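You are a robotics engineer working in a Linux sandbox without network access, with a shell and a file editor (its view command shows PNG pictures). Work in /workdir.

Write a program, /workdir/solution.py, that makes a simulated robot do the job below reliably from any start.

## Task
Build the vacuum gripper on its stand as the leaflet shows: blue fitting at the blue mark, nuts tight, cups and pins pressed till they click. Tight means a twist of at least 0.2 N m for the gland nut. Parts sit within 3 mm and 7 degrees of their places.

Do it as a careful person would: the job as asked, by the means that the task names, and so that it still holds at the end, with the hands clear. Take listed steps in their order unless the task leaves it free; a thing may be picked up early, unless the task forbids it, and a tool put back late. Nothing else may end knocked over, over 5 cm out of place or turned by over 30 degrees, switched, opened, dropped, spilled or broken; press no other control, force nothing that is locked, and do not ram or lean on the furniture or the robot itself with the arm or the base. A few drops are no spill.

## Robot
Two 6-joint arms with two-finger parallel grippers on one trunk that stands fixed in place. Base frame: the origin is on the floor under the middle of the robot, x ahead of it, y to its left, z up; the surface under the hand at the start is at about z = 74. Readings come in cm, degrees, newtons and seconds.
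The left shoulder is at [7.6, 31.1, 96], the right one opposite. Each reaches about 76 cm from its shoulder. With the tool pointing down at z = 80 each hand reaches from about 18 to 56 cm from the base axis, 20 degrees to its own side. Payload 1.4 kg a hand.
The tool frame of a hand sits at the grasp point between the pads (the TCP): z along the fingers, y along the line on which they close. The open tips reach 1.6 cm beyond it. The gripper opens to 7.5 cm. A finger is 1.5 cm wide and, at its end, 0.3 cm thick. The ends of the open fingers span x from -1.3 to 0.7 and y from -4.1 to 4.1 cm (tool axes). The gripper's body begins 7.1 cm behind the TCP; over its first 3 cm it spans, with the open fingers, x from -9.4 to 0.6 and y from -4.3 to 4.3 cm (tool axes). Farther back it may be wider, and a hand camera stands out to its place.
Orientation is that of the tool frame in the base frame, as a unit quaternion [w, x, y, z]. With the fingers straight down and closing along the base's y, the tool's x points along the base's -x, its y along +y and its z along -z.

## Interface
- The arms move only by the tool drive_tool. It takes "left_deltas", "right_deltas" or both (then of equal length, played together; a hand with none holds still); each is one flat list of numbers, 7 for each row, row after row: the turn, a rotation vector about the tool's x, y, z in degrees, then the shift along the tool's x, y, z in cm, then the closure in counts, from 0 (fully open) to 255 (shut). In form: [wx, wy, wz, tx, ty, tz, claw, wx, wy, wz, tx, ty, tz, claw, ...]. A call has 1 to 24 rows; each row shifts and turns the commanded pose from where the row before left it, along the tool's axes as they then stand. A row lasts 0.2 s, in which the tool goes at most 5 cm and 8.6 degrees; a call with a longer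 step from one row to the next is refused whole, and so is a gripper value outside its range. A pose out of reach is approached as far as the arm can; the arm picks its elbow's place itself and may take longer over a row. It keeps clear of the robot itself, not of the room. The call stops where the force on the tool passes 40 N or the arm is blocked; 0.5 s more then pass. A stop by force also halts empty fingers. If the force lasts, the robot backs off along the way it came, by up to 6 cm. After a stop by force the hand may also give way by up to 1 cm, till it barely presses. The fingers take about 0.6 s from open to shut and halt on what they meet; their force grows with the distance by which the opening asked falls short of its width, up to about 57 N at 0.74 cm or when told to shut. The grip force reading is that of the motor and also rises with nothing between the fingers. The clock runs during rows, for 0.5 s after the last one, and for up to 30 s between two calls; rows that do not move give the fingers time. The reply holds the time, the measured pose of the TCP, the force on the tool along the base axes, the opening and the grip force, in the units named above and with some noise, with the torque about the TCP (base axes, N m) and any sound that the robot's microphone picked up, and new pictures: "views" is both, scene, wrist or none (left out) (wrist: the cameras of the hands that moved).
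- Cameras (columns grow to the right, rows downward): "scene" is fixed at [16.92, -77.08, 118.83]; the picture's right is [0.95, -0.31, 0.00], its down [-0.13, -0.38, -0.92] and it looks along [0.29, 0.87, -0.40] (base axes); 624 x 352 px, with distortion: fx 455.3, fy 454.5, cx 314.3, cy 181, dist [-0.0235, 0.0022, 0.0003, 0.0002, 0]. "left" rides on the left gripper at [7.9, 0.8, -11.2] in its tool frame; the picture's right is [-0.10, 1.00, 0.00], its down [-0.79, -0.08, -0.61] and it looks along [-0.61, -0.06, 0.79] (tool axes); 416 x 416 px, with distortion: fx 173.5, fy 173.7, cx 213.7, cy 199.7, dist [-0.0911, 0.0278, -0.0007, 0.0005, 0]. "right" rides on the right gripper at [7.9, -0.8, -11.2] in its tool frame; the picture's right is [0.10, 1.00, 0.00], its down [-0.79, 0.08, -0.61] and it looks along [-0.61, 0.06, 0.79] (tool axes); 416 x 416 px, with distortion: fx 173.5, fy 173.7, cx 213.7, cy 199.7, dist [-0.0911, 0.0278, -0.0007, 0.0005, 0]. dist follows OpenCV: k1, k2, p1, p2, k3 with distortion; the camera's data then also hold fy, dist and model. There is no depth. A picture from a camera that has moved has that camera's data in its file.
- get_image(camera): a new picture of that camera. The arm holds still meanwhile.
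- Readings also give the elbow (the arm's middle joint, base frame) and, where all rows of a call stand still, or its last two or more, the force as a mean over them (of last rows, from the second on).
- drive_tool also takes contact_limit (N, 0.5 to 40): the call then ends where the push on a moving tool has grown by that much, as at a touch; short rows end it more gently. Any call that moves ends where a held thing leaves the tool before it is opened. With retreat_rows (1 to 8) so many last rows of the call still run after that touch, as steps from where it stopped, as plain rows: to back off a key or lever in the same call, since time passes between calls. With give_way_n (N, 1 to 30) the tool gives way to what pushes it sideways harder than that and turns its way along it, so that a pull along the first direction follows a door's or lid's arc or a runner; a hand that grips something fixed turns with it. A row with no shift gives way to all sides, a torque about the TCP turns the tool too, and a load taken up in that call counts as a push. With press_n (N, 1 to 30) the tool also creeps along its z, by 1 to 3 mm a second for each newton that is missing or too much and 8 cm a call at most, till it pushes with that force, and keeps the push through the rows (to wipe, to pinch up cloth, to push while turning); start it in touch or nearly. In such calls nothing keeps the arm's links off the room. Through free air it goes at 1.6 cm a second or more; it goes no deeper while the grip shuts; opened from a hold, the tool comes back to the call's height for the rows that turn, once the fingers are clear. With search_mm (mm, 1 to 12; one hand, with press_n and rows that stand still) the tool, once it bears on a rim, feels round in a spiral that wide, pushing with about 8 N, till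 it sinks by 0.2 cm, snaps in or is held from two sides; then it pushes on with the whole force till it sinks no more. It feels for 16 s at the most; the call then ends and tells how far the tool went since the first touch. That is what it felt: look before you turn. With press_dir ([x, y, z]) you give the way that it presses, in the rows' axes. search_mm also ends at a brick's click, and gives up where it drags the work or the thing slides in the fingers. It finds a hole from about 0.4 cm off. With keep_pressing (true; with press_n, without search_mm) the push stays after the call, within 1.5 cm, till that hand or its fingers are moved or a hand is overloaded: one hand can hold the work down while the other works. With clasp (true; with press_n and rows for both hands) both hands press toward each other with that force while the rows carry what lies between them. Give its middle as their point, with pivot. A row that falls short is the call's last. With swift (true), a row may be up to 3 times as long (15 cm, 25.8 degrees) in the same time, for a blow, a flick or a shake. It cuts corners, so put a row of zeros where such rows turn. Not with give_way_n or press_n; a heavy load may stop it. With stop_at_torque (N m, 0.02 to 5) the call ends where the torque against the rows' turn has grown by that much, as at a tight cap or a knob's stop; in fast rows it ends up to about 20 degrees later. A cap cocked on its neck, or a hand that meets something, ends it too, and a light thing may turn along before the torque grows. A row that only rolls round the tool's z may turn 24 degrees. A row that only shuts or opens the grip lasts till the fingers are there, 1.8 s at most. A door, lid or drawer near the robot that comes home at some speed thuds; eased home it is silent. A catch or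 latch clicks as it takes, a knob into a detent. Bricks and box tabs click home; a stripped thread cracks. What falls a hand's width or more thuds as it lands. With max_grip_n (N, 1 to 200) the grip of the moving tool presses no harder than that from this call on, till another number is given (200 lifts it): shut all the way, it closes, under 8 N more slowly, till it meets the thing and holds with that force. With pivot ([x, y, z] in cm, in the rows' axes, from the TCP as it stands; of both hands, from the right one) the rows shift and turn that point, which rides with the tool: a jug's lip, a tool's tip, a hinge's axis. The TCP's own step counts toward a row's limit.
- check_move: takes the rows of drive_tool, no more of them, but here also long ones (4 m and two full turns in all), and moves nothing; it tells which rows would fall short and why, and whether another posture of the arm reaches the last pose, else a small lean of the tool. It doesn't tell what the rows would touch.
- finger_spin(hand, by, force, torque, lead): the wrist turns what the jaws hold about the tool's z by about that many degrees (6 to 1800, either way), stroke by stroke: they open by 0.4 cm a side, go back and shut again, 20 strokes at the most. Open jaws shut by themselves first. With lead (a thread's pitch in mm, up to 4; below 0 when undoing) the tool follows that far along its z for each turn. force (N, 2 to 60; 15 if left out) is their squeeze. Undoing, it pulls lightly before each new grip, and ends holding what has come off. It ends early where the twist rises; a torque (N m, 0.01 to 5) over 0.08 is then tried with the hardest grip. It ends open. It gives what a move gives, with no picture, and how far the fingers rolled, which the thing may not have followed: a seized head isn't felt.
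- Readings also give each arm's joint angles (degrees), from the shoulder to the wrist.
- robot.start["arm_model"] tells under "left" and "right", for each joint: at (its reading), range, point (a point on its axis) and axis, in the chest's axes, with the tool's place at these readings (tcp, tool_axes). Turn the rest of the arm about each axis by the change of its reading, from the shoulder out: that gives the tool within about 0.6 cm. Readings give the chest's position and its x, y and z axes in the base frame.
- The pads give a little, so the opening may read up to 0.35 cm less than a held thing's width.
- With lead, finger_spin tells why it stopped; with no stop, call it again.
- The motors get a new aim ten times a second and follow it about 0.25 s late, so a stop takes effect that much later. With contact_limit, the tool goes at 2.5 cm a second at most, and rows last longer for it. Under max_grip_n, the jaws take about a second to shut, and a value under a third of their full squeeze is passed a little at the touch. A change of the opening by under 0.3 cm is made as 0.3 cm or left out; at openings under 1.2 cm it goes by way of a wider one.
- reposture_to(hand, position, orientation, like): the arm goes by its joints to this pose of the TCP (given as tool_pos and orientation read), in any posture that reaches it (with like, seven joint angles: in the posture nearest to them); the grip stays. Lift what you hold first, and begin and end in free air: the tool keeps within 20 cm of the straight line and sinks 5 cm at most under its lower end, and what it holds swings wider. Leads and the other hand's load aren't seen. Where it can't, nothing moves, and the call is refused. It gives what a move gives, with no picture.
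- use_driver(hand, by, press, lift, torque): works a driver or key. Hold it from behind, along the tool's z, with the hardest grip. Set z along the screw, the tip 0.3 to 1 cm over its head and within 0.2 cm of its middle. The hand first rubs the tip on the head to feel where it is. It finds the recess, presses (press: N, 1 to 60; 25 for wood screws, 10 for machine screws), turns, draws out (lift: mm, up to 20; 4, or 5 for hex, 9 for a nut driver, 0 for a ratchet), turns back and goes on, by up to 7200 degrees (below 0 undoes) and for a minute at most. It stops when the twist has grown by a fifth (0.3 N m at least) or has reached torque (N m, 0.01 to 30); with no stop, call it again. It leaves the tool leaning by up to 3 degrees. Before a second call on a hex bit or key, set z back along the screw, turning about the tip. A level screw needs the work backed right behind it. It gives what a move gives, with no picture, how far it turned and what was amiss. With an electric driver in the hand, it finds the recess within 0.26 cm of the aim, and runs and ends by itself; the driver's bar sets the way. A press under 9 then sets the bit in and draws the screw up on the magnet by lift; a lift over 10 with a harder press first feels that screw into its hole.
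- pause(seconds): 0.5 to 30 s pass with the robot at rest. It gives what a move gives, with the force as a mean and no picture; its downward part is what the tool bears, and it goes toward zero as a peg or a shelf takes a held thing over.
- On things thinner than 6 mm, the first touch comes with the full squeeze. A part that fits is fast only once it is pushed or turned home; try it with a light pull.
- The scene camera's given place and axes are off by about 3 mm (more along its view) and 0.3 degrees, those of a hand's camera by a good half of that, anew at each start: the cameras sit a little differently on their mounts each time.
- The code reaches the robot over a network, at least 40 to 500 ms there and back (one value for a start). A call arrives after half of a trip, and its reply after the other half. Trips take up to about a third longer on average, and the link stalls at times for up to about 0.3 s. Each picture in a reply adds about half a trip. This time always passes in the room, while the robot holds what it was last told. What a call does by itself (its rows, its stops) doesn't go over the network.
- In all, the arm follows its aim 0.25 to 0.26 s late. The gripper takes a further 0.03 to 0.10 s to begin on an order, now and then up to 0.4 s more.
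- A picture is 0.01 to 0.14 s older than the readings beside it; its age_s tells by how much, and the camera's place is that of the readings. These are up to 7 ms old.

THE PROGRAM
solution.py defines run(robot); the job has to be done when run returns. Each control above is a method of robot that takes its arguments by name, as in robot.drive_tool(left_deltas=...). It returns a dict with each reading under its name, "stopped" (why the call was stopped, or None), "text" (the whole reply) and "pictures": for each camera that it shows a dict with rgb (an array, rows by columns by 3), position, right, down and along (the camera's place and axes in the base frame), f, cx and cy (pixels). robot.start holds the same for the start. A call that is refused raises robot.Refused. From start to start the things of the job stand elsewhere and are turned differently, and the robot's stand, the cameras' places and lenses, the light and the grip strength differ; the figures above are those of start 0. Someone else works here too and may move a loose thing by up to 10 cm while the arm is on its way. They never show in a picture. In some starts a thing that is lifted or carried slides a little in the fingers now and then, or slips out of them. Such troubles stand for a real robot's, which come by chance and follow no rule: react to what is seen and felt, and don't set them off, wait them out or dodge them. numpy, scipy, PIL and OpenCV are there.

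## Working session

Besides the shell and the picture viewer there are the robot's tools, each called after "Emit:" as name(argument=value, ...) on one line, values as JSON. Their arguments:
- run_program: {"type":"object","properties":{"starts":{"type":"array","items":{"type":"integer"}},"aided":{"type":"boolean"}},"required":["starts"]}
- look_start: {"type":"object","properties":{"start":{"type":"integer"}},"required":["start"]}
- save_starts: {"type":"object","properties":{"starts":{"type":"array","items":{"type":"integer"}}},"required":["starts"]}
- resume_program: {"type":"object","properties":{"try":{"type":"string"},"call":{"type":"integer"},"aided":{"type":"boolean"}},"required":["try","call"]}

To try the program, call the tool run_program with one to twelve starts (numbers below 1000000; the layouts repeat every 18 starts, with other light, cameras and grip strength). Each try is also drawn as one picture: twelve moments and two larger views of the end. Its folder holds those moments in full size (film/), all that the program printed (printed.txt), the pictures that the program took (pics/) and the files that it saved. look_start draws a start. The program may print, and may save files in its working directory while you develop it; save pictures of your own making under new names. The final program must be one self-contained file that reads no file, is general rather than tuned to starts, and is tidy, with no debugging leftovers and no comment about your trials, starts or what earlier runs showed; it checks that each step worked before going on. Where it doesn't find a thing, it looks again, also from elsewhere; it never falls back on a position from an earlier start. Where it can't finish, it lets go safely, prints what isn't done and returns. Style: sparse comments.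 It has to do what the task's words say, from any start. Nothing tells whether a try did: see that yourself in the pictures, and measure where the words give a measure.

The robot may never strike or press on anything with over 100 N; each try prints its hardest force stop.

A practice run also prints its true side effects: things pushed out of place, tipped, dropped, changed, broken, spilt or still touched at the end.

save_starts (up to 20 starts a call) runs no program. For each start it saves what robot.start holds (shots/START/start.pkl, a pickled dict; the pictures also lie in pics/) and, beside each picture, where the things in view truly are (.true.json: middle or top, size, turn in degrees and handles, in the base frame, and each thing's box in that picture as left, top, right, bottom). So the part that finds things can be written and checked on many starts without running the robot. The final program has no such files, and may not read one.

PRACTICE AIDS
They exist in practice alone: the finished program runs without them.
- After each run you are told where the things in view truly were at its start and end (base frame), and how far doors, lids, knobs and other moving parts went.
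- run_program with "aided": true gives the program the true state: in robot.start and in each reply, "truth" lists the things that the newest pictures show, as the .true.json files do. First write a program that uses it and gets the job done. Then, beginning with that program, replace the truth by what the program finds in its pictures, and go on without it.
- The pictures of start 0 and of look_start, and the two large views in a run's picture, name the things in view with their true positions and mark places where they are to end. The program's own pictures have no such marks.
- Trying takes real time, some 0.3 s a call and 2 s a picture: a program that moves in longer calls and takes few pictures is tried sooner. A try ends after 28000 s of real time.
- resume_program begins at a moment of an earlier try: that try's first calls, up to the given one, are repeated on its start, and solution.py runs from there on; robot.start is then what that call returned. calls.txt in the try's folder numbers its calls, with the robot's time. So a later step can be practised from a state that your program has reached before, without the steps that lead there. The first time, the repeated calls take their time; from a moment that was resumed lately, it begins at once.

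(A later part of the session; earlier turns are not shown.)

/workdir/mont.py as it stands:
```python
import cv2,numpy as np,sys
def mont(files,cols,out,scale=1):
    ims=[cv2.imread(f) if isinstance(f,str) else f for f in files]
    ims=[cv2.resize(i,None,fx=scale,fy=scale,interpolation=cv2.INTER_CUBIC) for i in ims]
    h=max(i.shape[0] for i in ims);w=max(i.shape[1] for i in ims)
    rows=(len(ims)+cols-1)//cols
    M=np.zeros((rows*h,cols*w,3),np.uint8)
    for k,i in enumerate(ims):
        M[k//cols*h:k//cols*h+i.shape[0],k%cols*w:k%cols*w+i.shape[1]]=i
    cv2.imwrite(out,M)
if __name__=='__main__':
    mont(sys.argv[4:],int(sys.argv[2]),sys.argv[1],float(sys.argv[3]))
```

View /workdir/v/a.png

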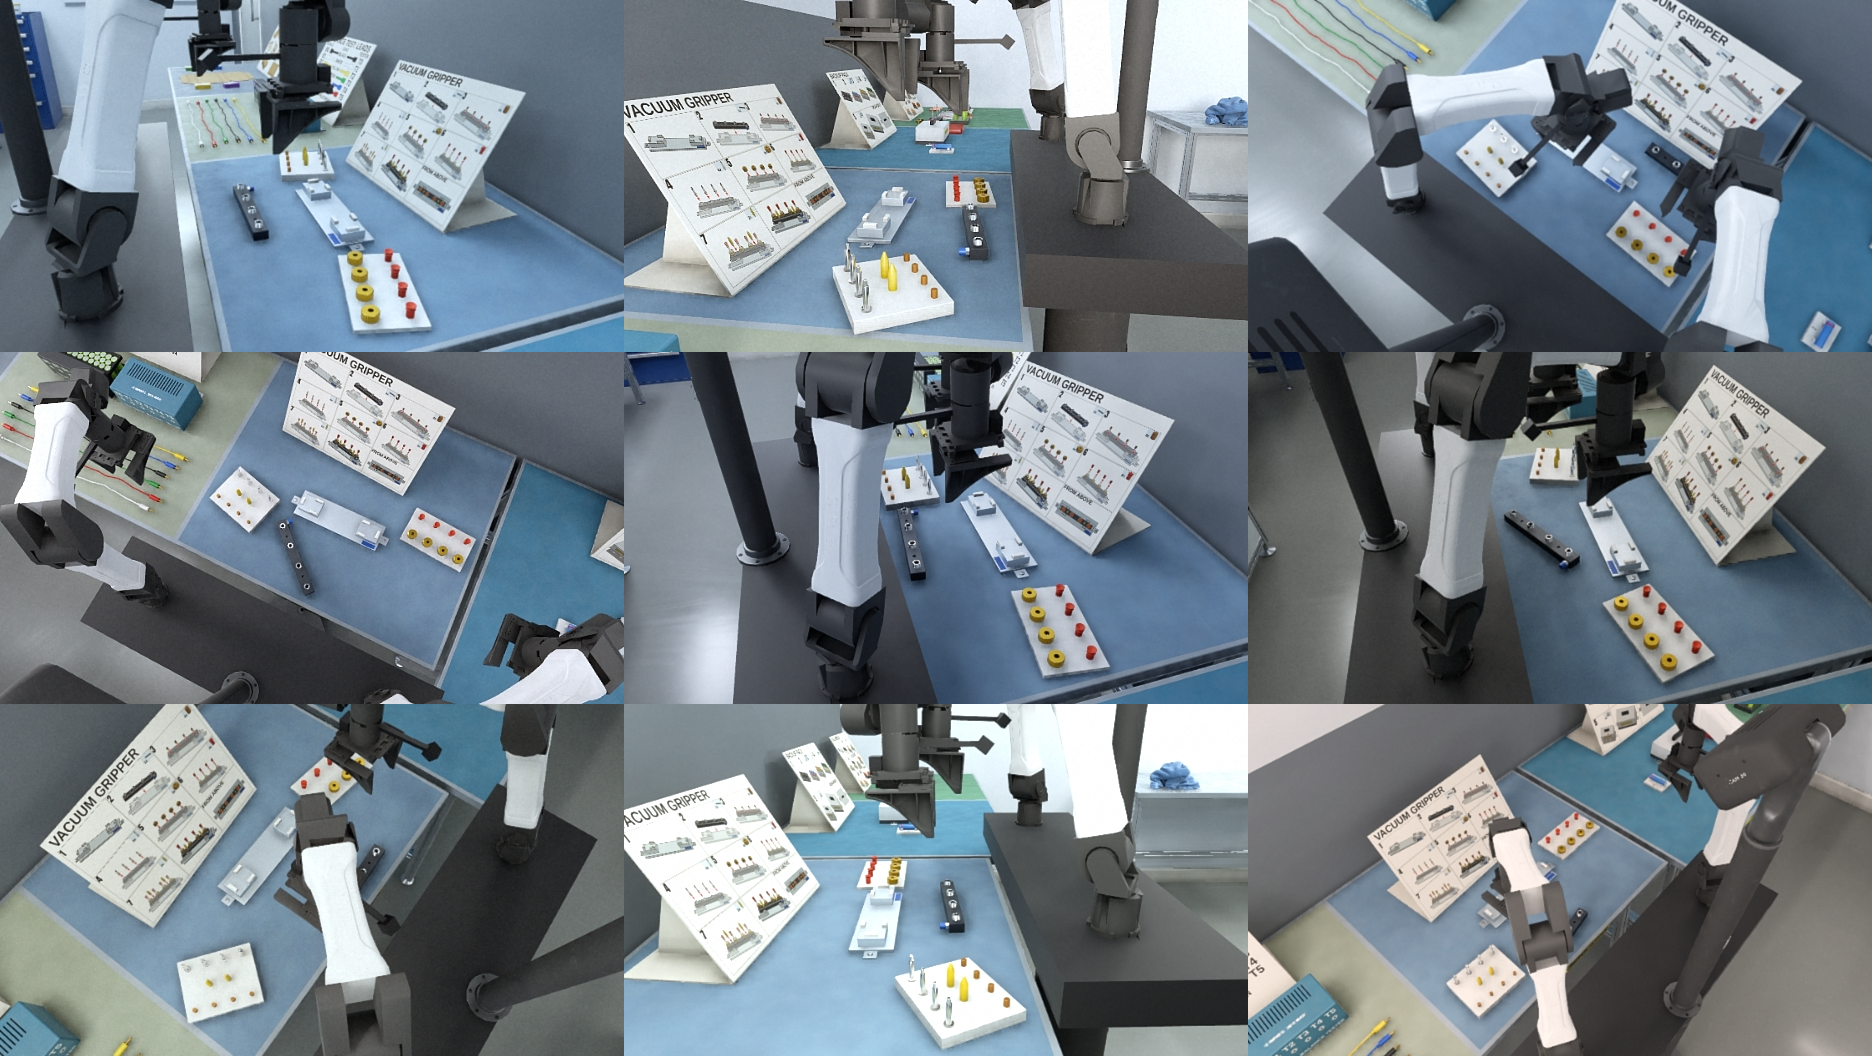

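View /workdir/v/b.png

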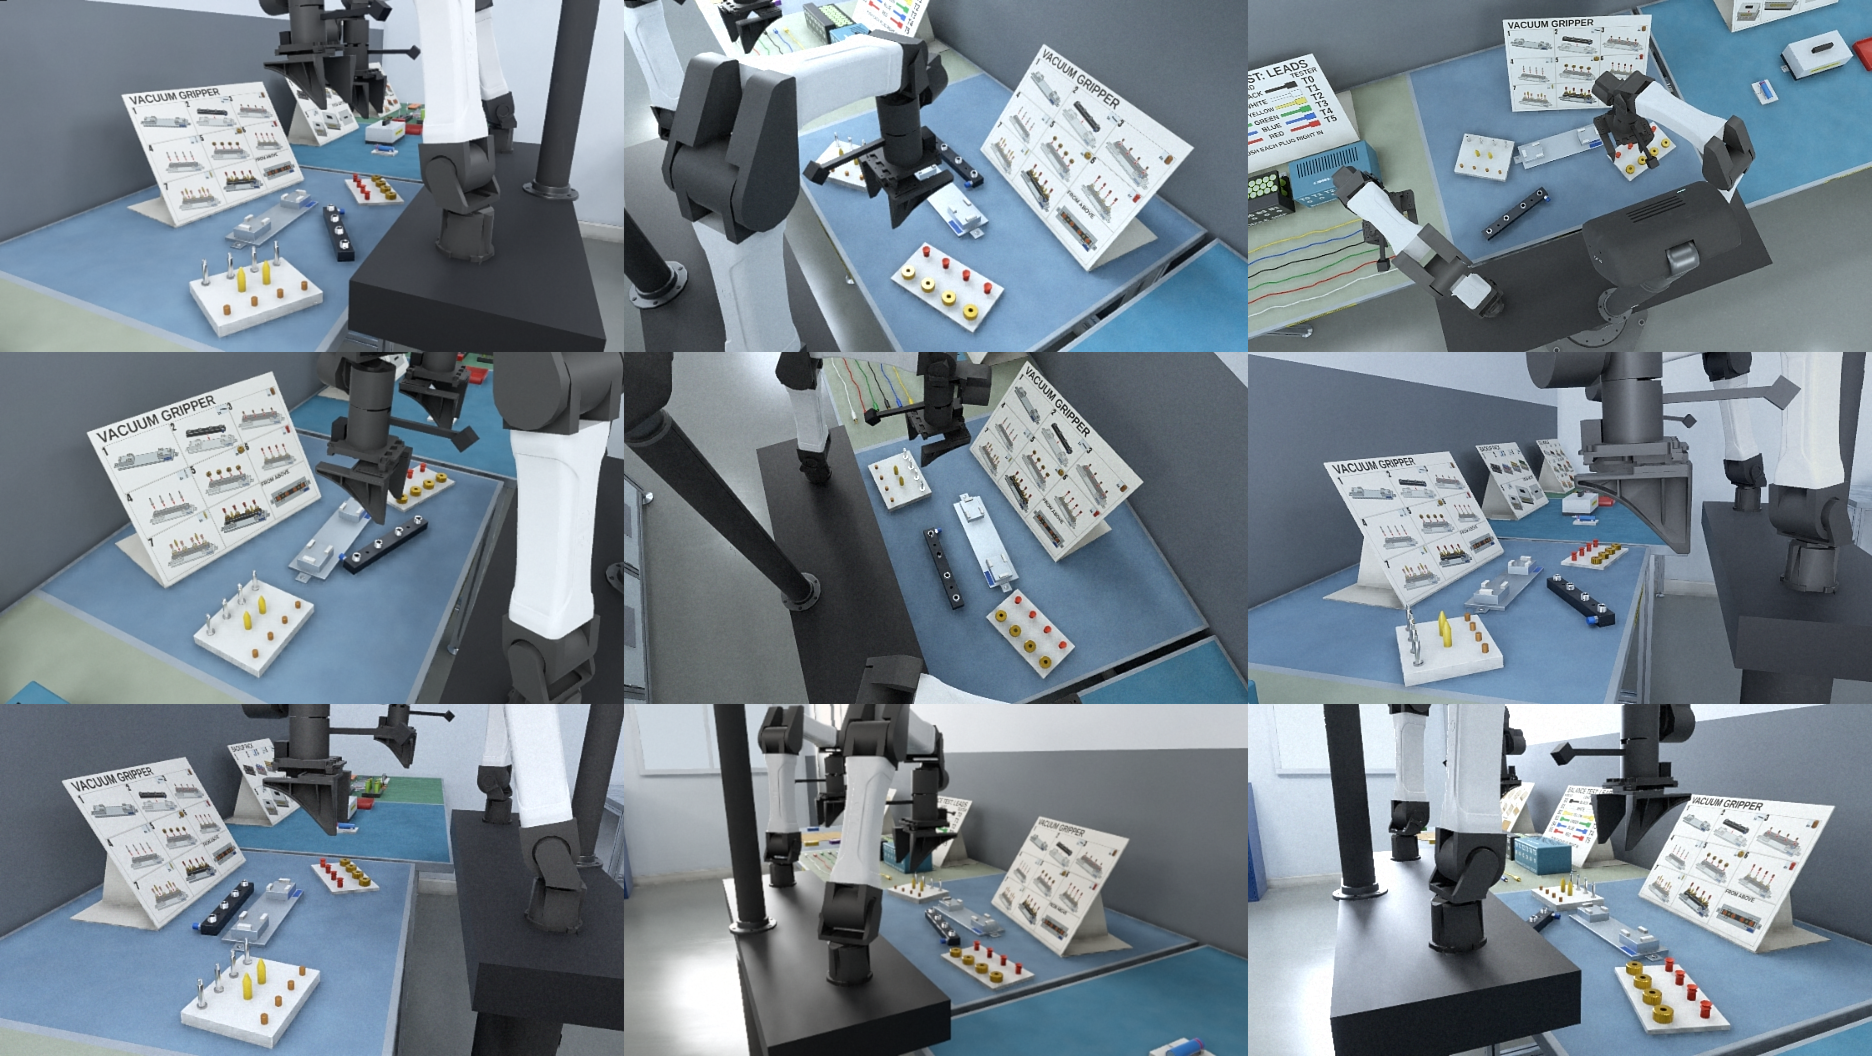

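```bash
cd /workdir; cat > geo.py <<'E'
import numpy as np,cv2,pickle,json
def K(p): return np.array([[p['f'],0,p['cx']],[0,p.get('fy',p['f']),p['cy']],[0,0,1.]])
def Rc(p): return np.array([p['right'],p['down'],p['along']]).T
def ray(p,uv):
    n=cv2.undistortPointsIter(np.array(uv,float).reshape(-1,1,2),K(p),np.array(p['dist'],float),None,None,(3,50,1e-9)).reshape(-1,2)
    d=np.c_[n,np.ones(len(n))]@Rc(p).T
    return d/np.linalg.norm(d,axis=1)[:,None]
def onz(p,uv,z):
    d=ray(p,uv);o=np.array(p['position']);return o+d*((z-o[2])/d[:,2])[:,None]
def proj(p,X):
    Xc=(np.array(X,float).reshape(-1,3)-p['position'])@Rc(p)
    return cv2.projectPoints(Xc,np.zeros(3),np.zeros(3),K(p),np.array(p['dist'],float))[0].reshape(-1,2)
def start(s): return pickle.load(open(f'/workdir/shots/{s}/start.pkl','rb'))
E
python3 - <<'E'
from geo import *
np.set_printoptions(precision=2,suppress=True)
d=start(0);p=d['pictures']['scene']
print(onz(p,[(345,160),(445,232)],74))
for z in (90,95,100): print(onz(p,[(400,60),(522,103)],z))
print(onz(p,[(296,187),(325,183),(330,247),(374,241)],74.4))
for s in range(18):
    d=start(s)
    for c in ('left','right'):
        p=d['pictures'][c];print(s,c,p['f'],p['fy'],p['cx'],p['cy'],p['dist'].tolist(),end=' | ')
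    print()
E
python3 mont.py v/a.png 4 1.1 shots/{1,2,3,4,5,6}/pics/000_{left,right}.png
```

```text
[[ 61.34  30.92  74.  ]
 [ 65.36 -11.65  74.  ]]
[[108.32  90.01  90.  ]
 [104.86  16.58  90.  ]]
[[92.47 61.03 95.  ]
 [89.61  0.34 95.  ]]
[[ 76.61  32.05 100.  ]
 [ 74.35 -15.9  100.  ]]
[[ 43.38  17.07  74.4 ]
 [ 50.65  17.12  74.4 ]
 [ 41.91 -10.35  74.4 ]
 [ 50.44 -10.95  74.4 ]]
0 left 173.5 173.7 213.7 199.7 [-0.0911, 0.0278, -0.0007, 0.0005, 0.0] | 0 right 173.5 173.7 213.7 199.7 [-0.0911, 0.0278, -0.0007, 0.0005, 0.0] | 
1 left 173.5 173.7 213.7 199.7 [-0.0911, 0.0278, -0.0007, 0.0005, 0.0] | 1 right 173.5 173.7 213.7 199.7 [-0.0911, 0.0278, -0.0007, 0.0005, 0.0] | 
2 left 173.5 173.7 213.7 199.7 [-0.0911, 0.0278, -0.0007, 0.0005, 0.0] | 2 right 173.5 173.7 213.7 199.7 [-0.0911, 0.0278, -0.0007, 0.0005, 0.0] | 
3 left 173.5 173.7 213.7 199.7 [-0.0911, 0.0278, -0.0007, 0.0005, 0.0] | 3 right 173.5 173.7 213.7 199.7 [-0.0911, 0.0278, -0.0007, 0.0005, 0.0] | 
4 left 173.5 173.7 213.7 199.7 [-0.0911, 0.0278, -0.0007, 0.0005, 0.0] | 4 right 173.5 173.7 213.7 199.7 [-0.0911, 0.0278, -0.0007, 0.0005, 0.0] | 
5 left 173.5 173.7 213.7 199.7 [-0.0911, 0.0278, -0.0007, 0.0005, 0.0] | 5 right 173.5 173.7 213.7 199.7 [-0.0911, 0.0278, -0.0007, 0.0005, 0.0] | 
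6 left 173.5 173.7 213.7 199.7 [-0.0911, 0.0278, -0.0007, 0.0005, 0.0] | 6 right 173.5 173.7 213.7 199.7 [-0.0911, 0.0278, -0.0007, 0.0005, 0.0] | 
7 left 173.5 173.7 213.7 199.7 [-0.0911, 0.0278, -0.0007, 0.0005, 0.0] | 7 right 173.5 173.7 213.7 199.7 [-0.0911, 0.0278, -0.0007, 0.0005, 0.0] | 
8 left 173.5 173.7 213.7 199.7 [-0.0911, 0.0278, -0.0007, 0.0005, 0.0] | 8 right 173.5 173.7 213.7 199.7 [-0.0911, 0.0278, -0.0007, 0.0005, 0.0] | 
9 left 173.5 173.7 213.7 199.7 [-0.0911, 0.0278, -0.0007, 0.0005, 0.0] | 9 right 173.5 173.7 213.7 199.7 [-0.0911, 0.0278, -0.0007, 0.0005, 0.0] | 
10 left 173.5 173.7 213.7 199.7 [-0.0911, 0.0278, -0.0007, 0.0005, 0.0] | 10 right 173.5 173.7 213.7 199.7 [-0.0911, 0.0278, -0.0007, 0.0005, 0.0] | 
11 left 173.5 173.7 213.7 199.7 [-0.0911, 0.0278, -0.0007, 0.0005, 0.0] | 11 right 173.5 173.7 213.7 199.7 [-0.0911, 0.0278, -0.0007, 0.0005, 0.0] | 
12 left 173.5 173.7 213.7 199.7 [-0.0911, 0.0278, -0.0007, 0.0005, 0.0] | 12 right 173.5 173.7 213.7 199.7 [-0.0911, 0.0278, -0.0007, 0.0005, 0.0] | 
13 left 173.5 173.7 213.7 199.7 [-0.0911, 0.0278, -0.0007, 0.0005, 0.0] | 13 right 173.5 173.7 213.7 199.7 [-0.0911, 0.0278, -0.0007, 0.0005, 0.0] | 
14 left 173.5 173.7 213.7 199.7 [-0.0911, 0.0278, -0.0007, 0.0005, 0.0] | 14 right 173.5 173.7 213.7 199.7 [-0.0911, 0.0278, -0.0007, 0.0005, 0.0] | 
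15 left 173.5 173.7 213.7 199.7 [-0.0911, 0.0278, -0.0007, 0.0005, 0.0] | 15 right 173.5 173.7 213.7 199.7 [-0.0911, 0.0278, -0.0007, 0.0005, 0.0] | 
16 left 173.5 173.7 213.7 199.7 [-0.0911, 0.0278, -0.0007, 0.0005, 0.0] | 16 right 173.5 173.7 213.7 199.7 [-0.0911, 0.0278, -0.0007, 0.0005, 0.0] | 
17 left 173.5 173.7 213.7 199.7 [-0.0911, 0.0278, -0.0007, 0.0005, 0.0] | 17 right 173.5 173.7 213.7 199.7 [-0.0911, 0.0278, -0.0007, 0.0005, 0.0] | 
```

View /workdir/v/a.png

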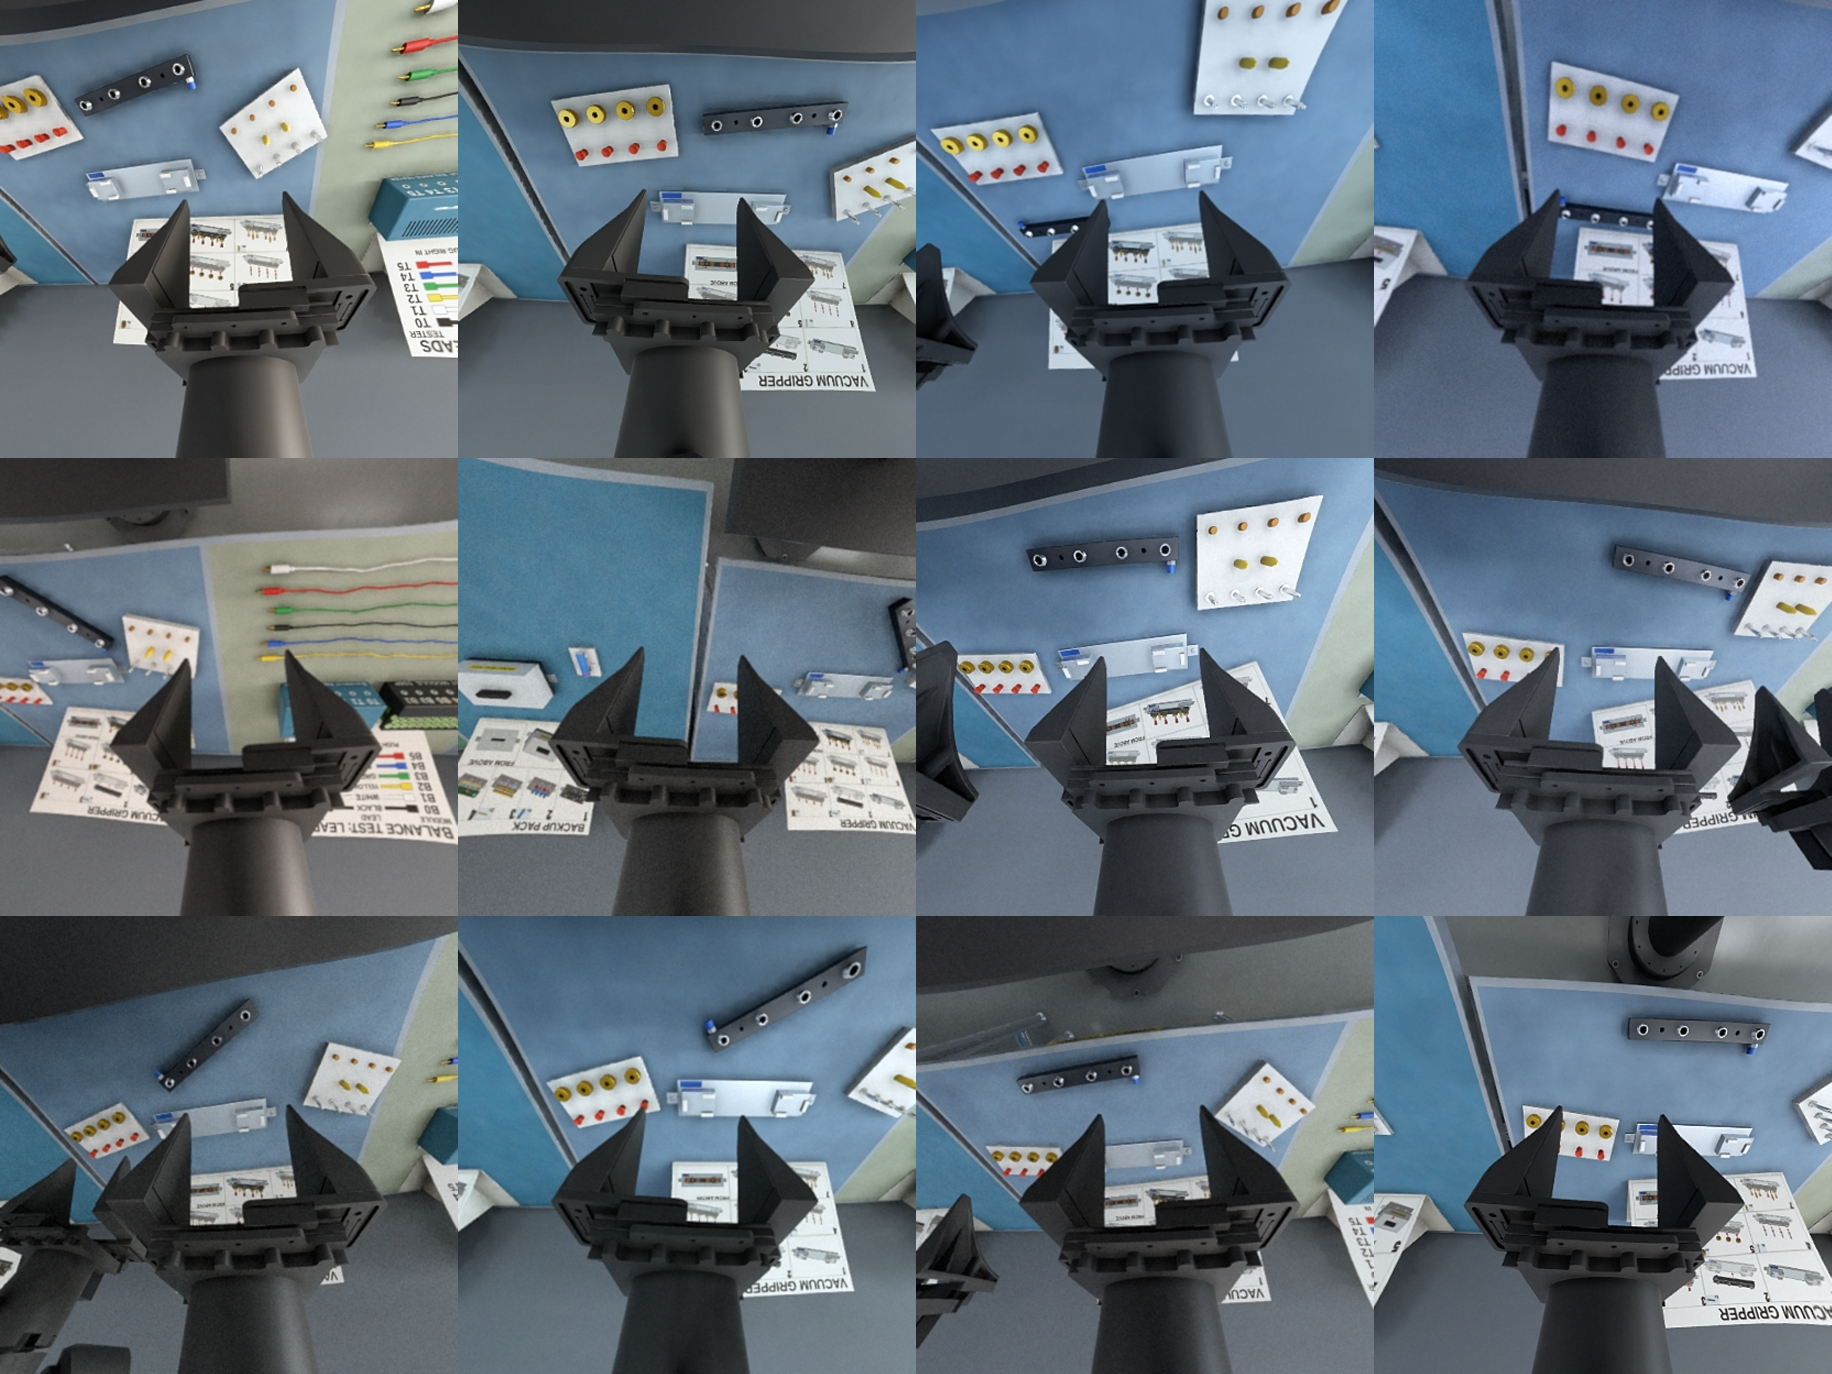

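```bash
cd /workdir; cat > lib0.py <<'E'
import numpy as np, cv2, pickle, time
from scipy.spatial.transform import Rotation as Rot
np.set_printoptions(precision=2, suppress=True, linewidth=200)
DOWN = np.diag([-1., 1., -1.])
def rz(a): return Rot.from_euler('z', a, degrees=True).as_matrix()
def ry(a): return Rot.from_euler('y', a, degrees=True).as_matrix()
def rx(a): return Rot.from_euler('x', a, degrees=True).as_matrix()
def rv(R): return np.degrees(Rot.from_matrix(R).as_rotvec())
def fromrv(v): return Rot.from_rotvec(np.radians(v)).as_matrix()
def pose(r, h):
    w, x, y, z = r[h + '_orientation']
    return np.array(r[h + '_tool_pos'], float), Rot.from_quat([x, y, z, w]).as_matrix()
class Arm:
    def __init__(s, robot, h):
        s.robot, s.h = robot, h
        s.r = robot.start
        s.p, s.R = pose(s.r, h)
        s.claw = 0
    def go(s, p, R=None, views=None, step=3., hold=0, **kw):
        R = s.R if R is None else R
        p = np.array(p, float)
        w = rv(s.R.T @ R)
        n = int(max(1, np.ceil(np.linalg.norm(p - s.p) / step), np.ceil(np.linalg.norm(w) / 8)))
        rows = []
        Rk = s.R
        for k in range(n):
            rows.append(list(w / n) + list(Rk.T @ (p - s.p) / n) + [s.claw])
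            Rk = Rk @ fromrv(w / n)
        rows += [[0] * 6 + [s.claw]] * hold
        for i in range(0, len(rows), 24):
            a = {s.h + '_deltas': [float(x) for r in rows[i:i + 24] for x in r]}
            if views and i + 24 >= len(rows): a['views'] = views
            s.r = s.robot.drive_tool(**a, **kw)
        s.p, s.R = p, R
        pm, Rm = pose(s.r, s.h)
        print(s.h, 'go', p, 'err', pm - p, rv(Rm @ R.T), s.r['stopped'], s.r[s.h + '_ft_force'], s.r[s.h + '_joint angles'])
        return s.r
E
cat lib0.py > solution.py; cat >> solution.py <<'E'
def run(robot):
    A = Arm(robot, 'right'); B = Arm(robot, 'left')
    log = []
    def keep(r): log.append({k: v for k, v in r.items()})
    r = A.go([32, -10, 96], DOWN); print(r['text'])
    for i in range(3): A.go(A.p)
    A.go([32, -10, 94], DOWN); A.go([32, -10, 96], DOWN)
    A.go([32, -10, 96.2], DOWN); A.go([32, -10, 96.4], DOWN);A.go([32, -10, 96.2], DOWN);A.go([32, -10, 96.0], DOWN);A.go([32, -10, 95.8], DOWN);A.go([32, -10, 95.6], DOWN)
    Rl = rz(10) @ ry(-55) @ DOWN
    A.go([50, 0, 100], Rl)
    for x, z in ((64, 104), (61, 97), (58, 90)):
        for y in (-3, 10):
            keep(A.go([x, y, z], Rl, views='wrist', hold=2))
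    A.go([45, 0, 95], DOWN)
    keep(A.go([50, -5, 82], DOWN, views='both', hold=2))
    keep(A.go([48, 10, 82], DOWN, views='wrist', hold=2))
    keep(A.go([34, 8, 81], DOWN, views='wrist', hold=2))
    A.go([34, 0, 86], DOWN)
    keep(A.go([47, -23, 81], DOWN, views='wrist', hold=2))
    print(A.r['text'])
    A.go([35, -30, 95], DOWN)
    Rl = rz(0) @ ry(-55) @ DOWN
    B.go([50, 25, 100], Rl)
    for x, z in ((64, 104), (60, 97), (57, 90)):
        keep(B.go([x, 23, z], Rl, views='wrist', hold=2))
    B.go([45, 28, 95], DOWN)
    keep(B.go([50, 29, 85], DOWN, views='wrist', hold=2))
    keep(B.go([40, 31, 80], rz(-12) @ ry(-25) @ DOWN, views='wrist', hold=2))
    B.go([40, 28, 95], DOWN)
    pickle.dump(log, open('log.pkl', 'wb'))
E
```

```text
(no output)
```

Emit:
run_program(starts=[0], aided=true)

```text
start 0: the program ran to its end; ended at 58 s after 34 calls; force stops 0; side effects: none; picture: runs/003_start0/film.png
truly, at the start (base frame, cm): gripper manifold middle [31.5, 8.1, 75.5], turned 91.0 degrees; bronze filter middle [46.4, 35.9, 76.4], turned -102.0 degrees; cup stem middle [55.2, 34.0, 77.3], turned -102.0 degrees; bronze filter middle [45.5, 32.0, 76.4], turned -102.0 degrees; cup stem middle [54.3, 30.1, 77.3], turned -102.0 degrees; bronze filter middle [44.7, 28.1, 76.4], turned -102.0 degrees; cup stem middle [53.5, 26.2, 77.3], turned -102.0 degrees; bronze filter middle [43.8, 24.2, 76.4], turned -102.0 degrees; cup stem middle [52.6, 22.3, 77.3], turned -102.0 degrees; gland nut middle [44.3, -16.4, 75.5], turned -104.0 degrees; suction cup middle [49.9, -17.8, 75.8], turned -104.0 degrees; gland nut middle [43.1, -21.0, 75.5], turned -104.0 degrees; suction cup middle [48.7, -22.5, 75.8], turned -104.0 degrees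; gland nut middle [41.9, -25.7, 75.5], turned -104.0 degrees; suction cup middle [47.6, -27.1, 75.8], turned -104.0 degrees; gland nut middle [40.8, -30.3, 75.5], turned -104.0 degrees
truly, at the end (base frame, cm): gripper manifold middle [31.5, 8.1, 75.5], turned 91.0 degrees; cup stem middle [55.2, 34.0, 77.3], turned -102.0 degrees; bronze filter middle [45.5, 32.0, 76.4], turned -102.0 degrees; cup stem middle [54.3, 30.1, 77.3], turned -102.0 degrees; bronze filter middle [44.7, 28.1, 76.4], turned -102.0 degrees; cup stem middle [53.5, 26.2, 77.3], turned -102.0 degrees; cup stem middle [52.6, 22.3, 77.3], turned -102.0 degrees; gland nut middle [44.3, -16.4, 75.5], turned -104.0 degrees; suction cup middle [49.9, -17.8, 75.8], turned -104.0 degrees; gland nut middle [43.1, -21.0, 75.5], turned -104.0 degrees; suction cup middle [48.7, -22.5, 75.8], turned -104.0 degrees; gland nut middle [41.9, -25.7, 75.5], turned -104.0 degrees; suction cup middle [47.6, -27.1, 75.8], turned -104.0 degrees; gland nut middle [40.8, -30.3, 75.5], turned -104.0 degrees; suction cup middle [46.4, -31.8, 75.8], turned -104.0 degrees; centring pin middle [49.9, 31.0, 77.1], turned -102.0 degrees
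] None [-3.9, -1.8, 2.7] [29.5, 77.2, 0.0, 17.2, 84.2, 90.0, 28.6]
right go [34.  8. 81.] err [ -0.55 -14.2   -0.45] [-0.11  0.34  0.69] None [6.7, 4.3, -1.8] [36.8, 37.3, 0.0, 96.0, 47.0, 89.9, 36.1]
right go [34.  0. 86.] err [ -0.2  -13.87  -0.53] [ 0.23 -0.46 -0.92] None [5.3, 3.1, -0.8] [26.5, 24.2, 0.0, 104.2, 51.0, 90.1, 27.4]
right go [ 47. -23.  81.] err [ -0.41 -14.22  -0.16] [-0.46 -0.57 -0.46] None [-9.0, 2.5, 1.3] [-9.0, 48.0, 0.0, 76.1, 55.2, 90.4, -8.5]
clock: 38.8
left_tool_pos: [25.38, 46.62, 98.62]
left_orientation: [-0.005, -0.004, 1.0, 0.001]
left_ft_force: [-0.2, -0.2, 0.0]
left_mean force: [0.0, 0.32, 0.05]
left_wrist_torque: [0.03, -0.01, 0.03]
left_gripper_width: 7.5
left_grasp_force: 0.2
left_joint angles: [-34.8, 4.3, 0.0, 98.9, 77.3, 90.4, -34.3]
left_elbow: [9.3, 32.31, 122.29]
right_tool_pos: [46.59, -37.22, 80.84]
right_orientation: [0.005, 0.004, 1.0, -0.004]
right_ft_force: [-9.0, 2.5, 1.3]
right_mean force: [-6.13, 0.85, 0.79]
right_wrist_torque: [-0.1, -0.05, -0.09]
right_gripper_width: 7.5
right_grasp_force: 0.0
right_joint angles: [-9.0, 48.0, 0.0, 76.1, 55.2, 90.4, -8.5]
right_elbow: [27.39, -33.4, 113.72]
right joints allow a turn about the tool's z of: [130.0, -110.0]
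chest position: [-0.01, -0.0, 96.0]
chest axes: [[1.0, 0.0, 0.0], [0.0, 1.0, 0.0], [0.0, 0.0, 1.0]]
right go [ 35. -30.  95.] err [ -0.12 -14.34  -0.56] [-0.69 -0.69 -0.8 ] None [6.5, -1.0, 0.8] [-23.2, 19.4, 0.0, 89.8, 69.9, 90.4, -22.4]
left go [ 50.  25. 100.] err [-0.46 -0.12 -0.38] [ 0.07  1.87 -0.87] None [-2.3, 0.5, 2.0] [8.6, 1.3, 0.0, 113.5, 12.3, 96.1, 4.5]
left go [ 64.  23. 104.] err [ 0.11 -0.01  0.23] [-0.1  -0.54 -0.31] None [-11.0, 2.0, -4.7] [8.4, 32.7, 0.0, 63.7, 28.2, 96.6, 4.7]
left go [60. 23. 97.] err [-0.22  0.15 -0.42] [ 0.21  1.   -0.41] None [9.0, -0.4, 1.1] [9.0, 24.4, 0.0, 92.5, 9.4, 97.1, 5.0]
left go [57. 23. 90.] err [-0.14  0.03 -0.13] [ 0.11  0.59 -0.46] None [3.8, 0.2, 1.6] [9.9, 23.9, 0.0, 110.0, -7.9, 97.8, 5.5]
left go [45. 28. 95.] err [ 1.02 -0.03 -0.06] [ 0.23 -2.75  0.69] None [-8.8, -0.5, -1.3] [2.7, 37.9, 0.0, 60.5, 78.9, 90.4, 3.4]
left go [50. 29. 85.] err [-0.08  0.07  0.11] [0.34 0.11 0.46] None [-11.4, -0.9, -0.1] [1.2, 53.7, 0.0, 55.7, 70.7, 90.4, 1.7]
left go [40. 31. 80.] err [-0.17  0.03 -0.22] [0.1  0.63 0.72] None [4.4, -0.8, -1.5] [-2.9, 17.8, 0.0, 130.3, 8.3, 84.2, -13.0]
left go [40. 28. 95.] err [ 0.92 -0.1  -0.18] [-0.69 -2.64 -0.8 ] None [-6.0, 0.8, -0.2] [2.9, 24.8, 0.0, 81.1, 71.5, 89.5, 2.2]
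```

```bash
cd /workdir; ls runs/003_start0 runs/003_start0/pics | head -70; head -50 runs/003_start0/printed.txt | cut -c1-260; head -30 runs/003_start0/calls.txt | cut -c1-200
```

```text
runs/003_start0:
calls.txt
film
film.png
log.pkl
pics
printed.txt
solution.py

runs/003_start0/pics:
000_left.json
000_left.png
000_right.json
000_right.png
000_scene.json
000_scene.png
016_right.json
016_right.png
017_right.json
017_right.png
019_right.json
019_right.png
020_right.json
020_right.png
021_right.json
021_right.png
023_right.json
023_right.png
025_right.json
025_right.png
025_scene.json
025_scene.png
026_right.json
026_right.png
027_right.json
027_right.png
030_right.json
030_right.png
034_left.json
034_left.png
036_left.json
036_left.png
037_left.json
037_left.png
040_left.json
040_left.png
041_left.json
041_left.png
right go [ 32. -10.  96.] err [-0.15  0.    0.27] [0.34 0.46 0.34] None [-0.9, 0.3, 1.0] [33.3, 20.3, 0.0, 84.6, 75.3, 89.6, 32.9]
clock: 0.8
left_tool_pos: [25.38, 46.63, 98.62]
left_orientation: [-0.005, -0.005, 1.0, 0.001]
left_ft_force: [0.3, 0.5, -0.1]
left_wrist_torque: [0.0, 0.0, -0.02]
left_gripper_width: 7.5
left_grasp_force: 0.1
left_joint angles: [-34.8, 4.3, 0.0, 98.9, 77.2, 90.4, -34.2]
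left_elbow: [9.3, 32.31, 122.29]
right_tool_pos: [31.85, -10.0, 96.27]
right_orientation: [-0.004, -0.003, 1.0, 0.003]
right_ft_force: [-0.9, 0.3, 1.0]
right_wrist_torque: [-0.01, 0.06, 0.02]
right_gripper_width: 7.5
right_grasp_force: 0.0
right_joint angles: [33.3, 20.3, 0.0, 84.6, 75.3, 89.6, 32.9]
right_elbow: [15.3, -23.9, 120.8]
right joints allow a turn about the tool's z of: [80.0, -160.0]
chest position: [-0.01, -0.0, 96.0]
chest axes: [[1.0, 0.0, 0.0], [0.0, 1.0, 0.0], [0.0, 0.0, 1.0]]
right go [ 32. -10.  96.] err [-0.11  0.02  0.2 ] [0.23 0.34 0.34] None [0.4, -0.2, 1.5] [33.3, 20.2, 0.0, 84.8, 75.1, 89.6, 32.9]
right go [ 32. -10.  96.] err [-0.11  0.01  0.2 ] [0.23 0.34 0.34] None [0.7, 0.5, 2.1] [33.3, 20.2, 0.0, 84.8, 75.1, 89.6, 32.9]
right go [ 32. -10.  96.] err [-0.11  0.01  0.19] [0.23 0.34 0.34] None [0.4, -0.1, 2.3] [33.3, 20.3, 0.0, 84.8, 75.1, 89.6, 32.9]
right go [ 32. -10.  94.] err [-0.32 -0.11  0.38] [0.   0.8  0.46] None [-0.6, 0.8, 1.9] [33.3, 20.5, 0.0, 88.7, 71.5, 89.6, 32.9]
right go [ 32. -10.  96.] err [ 0.16  0.19 -0.17] [ 0.69 -0.23  0.34] None [-1.5, -0.7, -1.7] [33.3, 20.4, 0.0, 85.3, 73.7, 89.6, 32.9]
right go [ 32.  -10.   96.2] err [ 0.02  0.13 -0.05] [0.46 0.11 0.46] None [-4.2, -2.7, -3.6] [33.3, 20.4, 0.0, 84.6, 74.8, 89.6, 32.9]
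right go [ 32.  -10.   96.4] err [-0.02  0.09 -0.13] [0.34 0.23 0.46] None [-2.2, -2.3, -2.8] [33.3, 20.4, 0.0, 84.4, 75.1, 89.6, 32.9]
right go [ 32.  -10.   96.2] err [0.   0.05 0.06] [0.34 0.23 0.46] None [-0.4, 1.0, 0.4] [33.3, 20.4, 0.0, 84.4, 75.1, 89.6, 32.9]
right go [ 32. -10.  96.] err [-0.1   0.02  0.08] [0.23 0.34 0.34] None [2.2, 2.0, 1.5] [33.3, 20.4, 0.0, 84.8, 74.9, 89.6, 32.9]
right go [ 32.  -10.   95.8] err [-0.12 -0.01  0.08] [0.23 0.46 0.34] None [1.8, 0.5, 2.0] [33.3, 20.4, 0.0, 85.3, 74.5, 89.6, 32.9]
right go [ 32.  -10.   95.6] err [-0.17 -0.04  0.09] [0.23 0.46 0.34] None [3.6, 1.5, 1.1] [33.3, 20.4, 0.0, 85.8, 74.2, 89.6, 32.9]
right go [ 50.   0. 100.] err [-0.6  -0.1  -0.26] [ 0.06  2.18 -0.04] None [-1.1, -0.9, 1.6] [40.3, 23.4, 0.0, 85.1, 22.6, 113.4, 19.8]
right go [ 64.  -3. 104.] err [0.16 0.28 0.67] [ 1.55 -2.42 -0.9 ] None [-1.9, -0.4, -0.3] [28.3, 58.0, 0.0, 18.9, 46.9, 105.5, 11.5]
right go [ 64.  10. 104.] err [ -0.46 -12.57   0.39] [ 0.79 -0.84 -0.19] None [-0.9, -2.4, 1.1] [28.6, 59.5, 0.0, 15.3, 50.5, 105.2, 11.3]
right go [61. -3. 97.] err [ -0.69 -12.69  -0.62] [ 0.01  0.53 -0.66] None [8.9, 3.6, 0.2] [16.0, 28.5, 0.0, 87.3, 10.0, 95.4, 4.0]
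right go [61. 10. 97.] err [ -0.49 -12.38   0.19] [ 0.27 -0.94  0.84] None [-10.3, -6.2, -2.1] [30.4, 40.5, 0.0, 66.9, 18.3, 106.0, 11.3]
right go [58. -3. 90.] err [ -0.74 -12.72  -0.6 ] [ 0.05  0.54 -0.5 ] None [6.6, 2.8, -1.5] [17.1, 27.8, 0.0, 105.3, -7.3, 96.2, 4.6]
right go [58. 10. 90.] err [ -0.44 -12.28   0.15] [ 0.27 -0.94  0.84] None [-8.2, -4.6, 0.1] [32.3, 38.4, 0.0, 86.8, 0.8, 107.5, 12.5]
right go [45.  0. 95.] err [  0.33 -12.55  -0.34] [ 0.23 -2.64  0.34] None [-8.8, -3.7, -2.1] [22.1, 47.0, 0.0, 45.7, 84.9, 90.8, 21.7]
right go [50. -5. 82.] err [ -0.53 -12.58  -0.07] [-0.23 -0.23 -0.46] None [-0.5, 0.1, 2.1] [14.6, 58.4, 0.0, 54.2, 67.3, 90.3, 15.1]
right go [48. 10. 82.] err [ -0.05 -13.9   -0.15] [ 0.69 -1.26  0.92] None [-3.9, -1.8, 2.7] [29.5, 77.2, 0.0, 17.2, 84.2, 90.0, 28.6]
right go [34.  8. 81.] err [ -0.55 -14.2   -0.45] [-0.11  0.34  0.69] None [6.7, 4.3, -1.8] [36.8, 37.3, 0.0, 96.0, 47.0, 89.9, 36.1]
right go [34.  0. 86.] err [ -0.2  -13.87  -0.53] [ 0.23 -0.46 -0.92] None [5.3, 3.1, -0.8] [26.5, 24.2, 0.0, 104.2, 51.0, 90.1, 27.4]
right go [ 47. -23.  81.] err [ -0.41 -14.22  -0.16] [-0.46 -0.57 -0.46] None [-9.0, 2.5, 1.3] [-9.0, 48.0, 0.0, 76.1, 55.2, 90.4, -8.5]
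clock: 38.8
left_tool_pos: [25.38, 46.62, 98.62]
left_orientation: [-0.005, -0.004, 1.0, 0.001]
left_ft_force: [-0.2, -0.2, 0.0]
left_mean force: [0.0, 0.32, 0.05]
1 0.8 s drive_tool
2 1.8 s drive_tool
3 2.7 s drive_tool
4 3.6 s drive_tool
5 4.5 s drive_tool
6 5.4 s drive_tool
7 6.3 s drive_tool
8 7.3 s drive_tool
9 8.2 s drive_tool
10 9.1 s drive_tool
11 10.0 s drive_tool
12 10.9 s drive_tool
13 13.2 s drive_tool
14 14.9 s drive_tool
15 16.0 s drive_tool
16 18.4 s drive_tool
17 20.7 s drive_tool
18 23.1 s drive_tool
19 25.3 s drive_tool
20 27.6 s drive_tool
21 29.7 s drive_tool
22 31.8 s drive_tool
23 34.1 s drive_tool
24 35.8 s drive_tool
25 38.8 s drive_tool
26 41.0 s drive_tool
27 43.9 s drive_tool
28 46.0 s drive_tool
29 47.8 s drive_tool
30 49.6 s drive_tool
```

View /workdir/runs/003_start0/film.png

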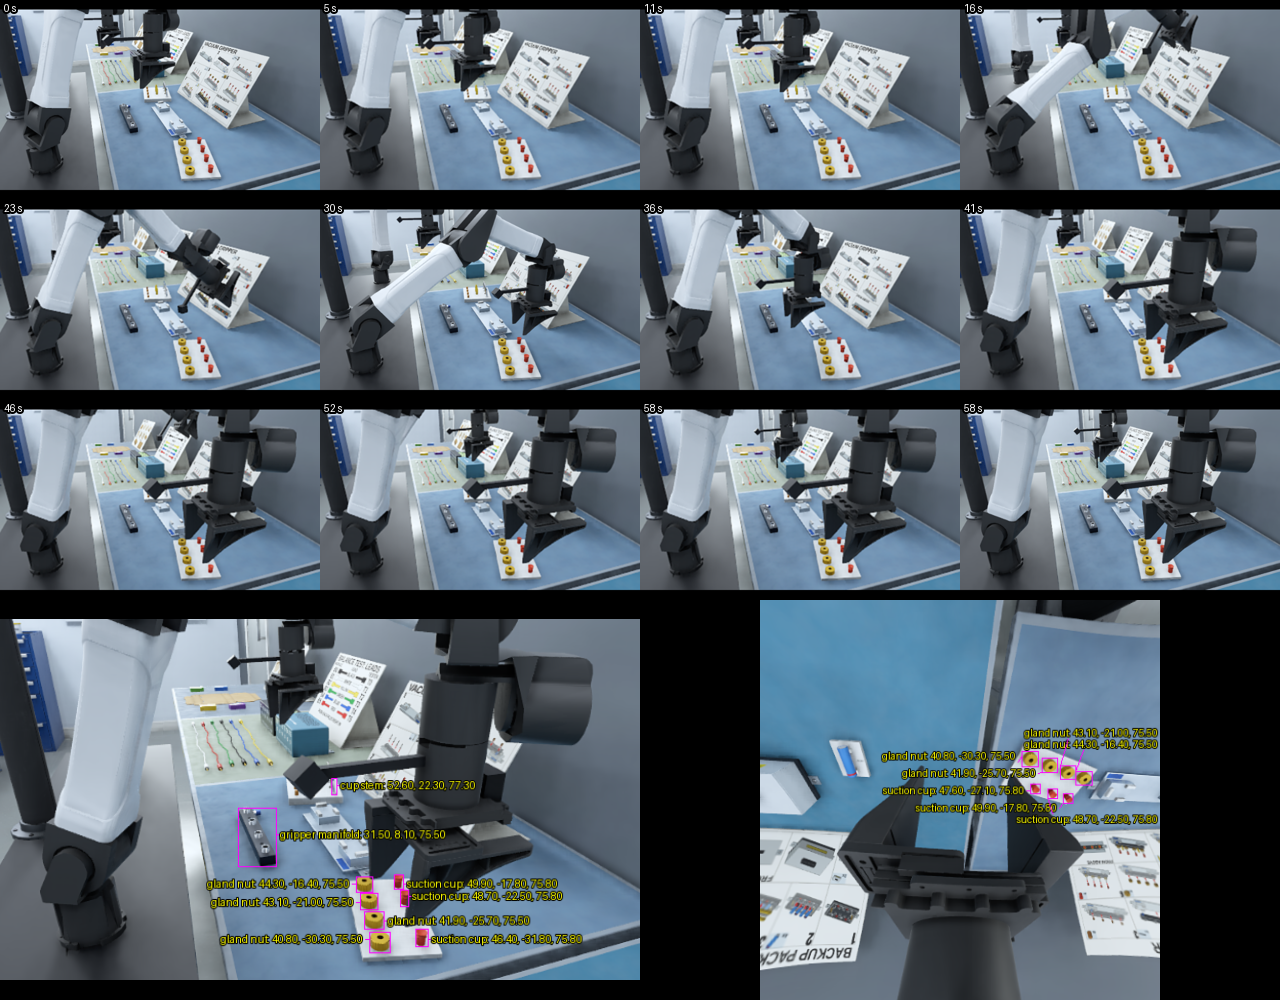

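```bash
cd /workdir; python3 - <<'E'
import cv2
from mont import mont
d='runs/003_start0/pics/'
fs=['016_right','020_right','023_right','034_left','036_left','037_left']
mont([cv2.imread(d+f+'.png')[::-1,::-1] for f in fs],3,'v/a.png',1.5)
E
```

```text
(no output)
```

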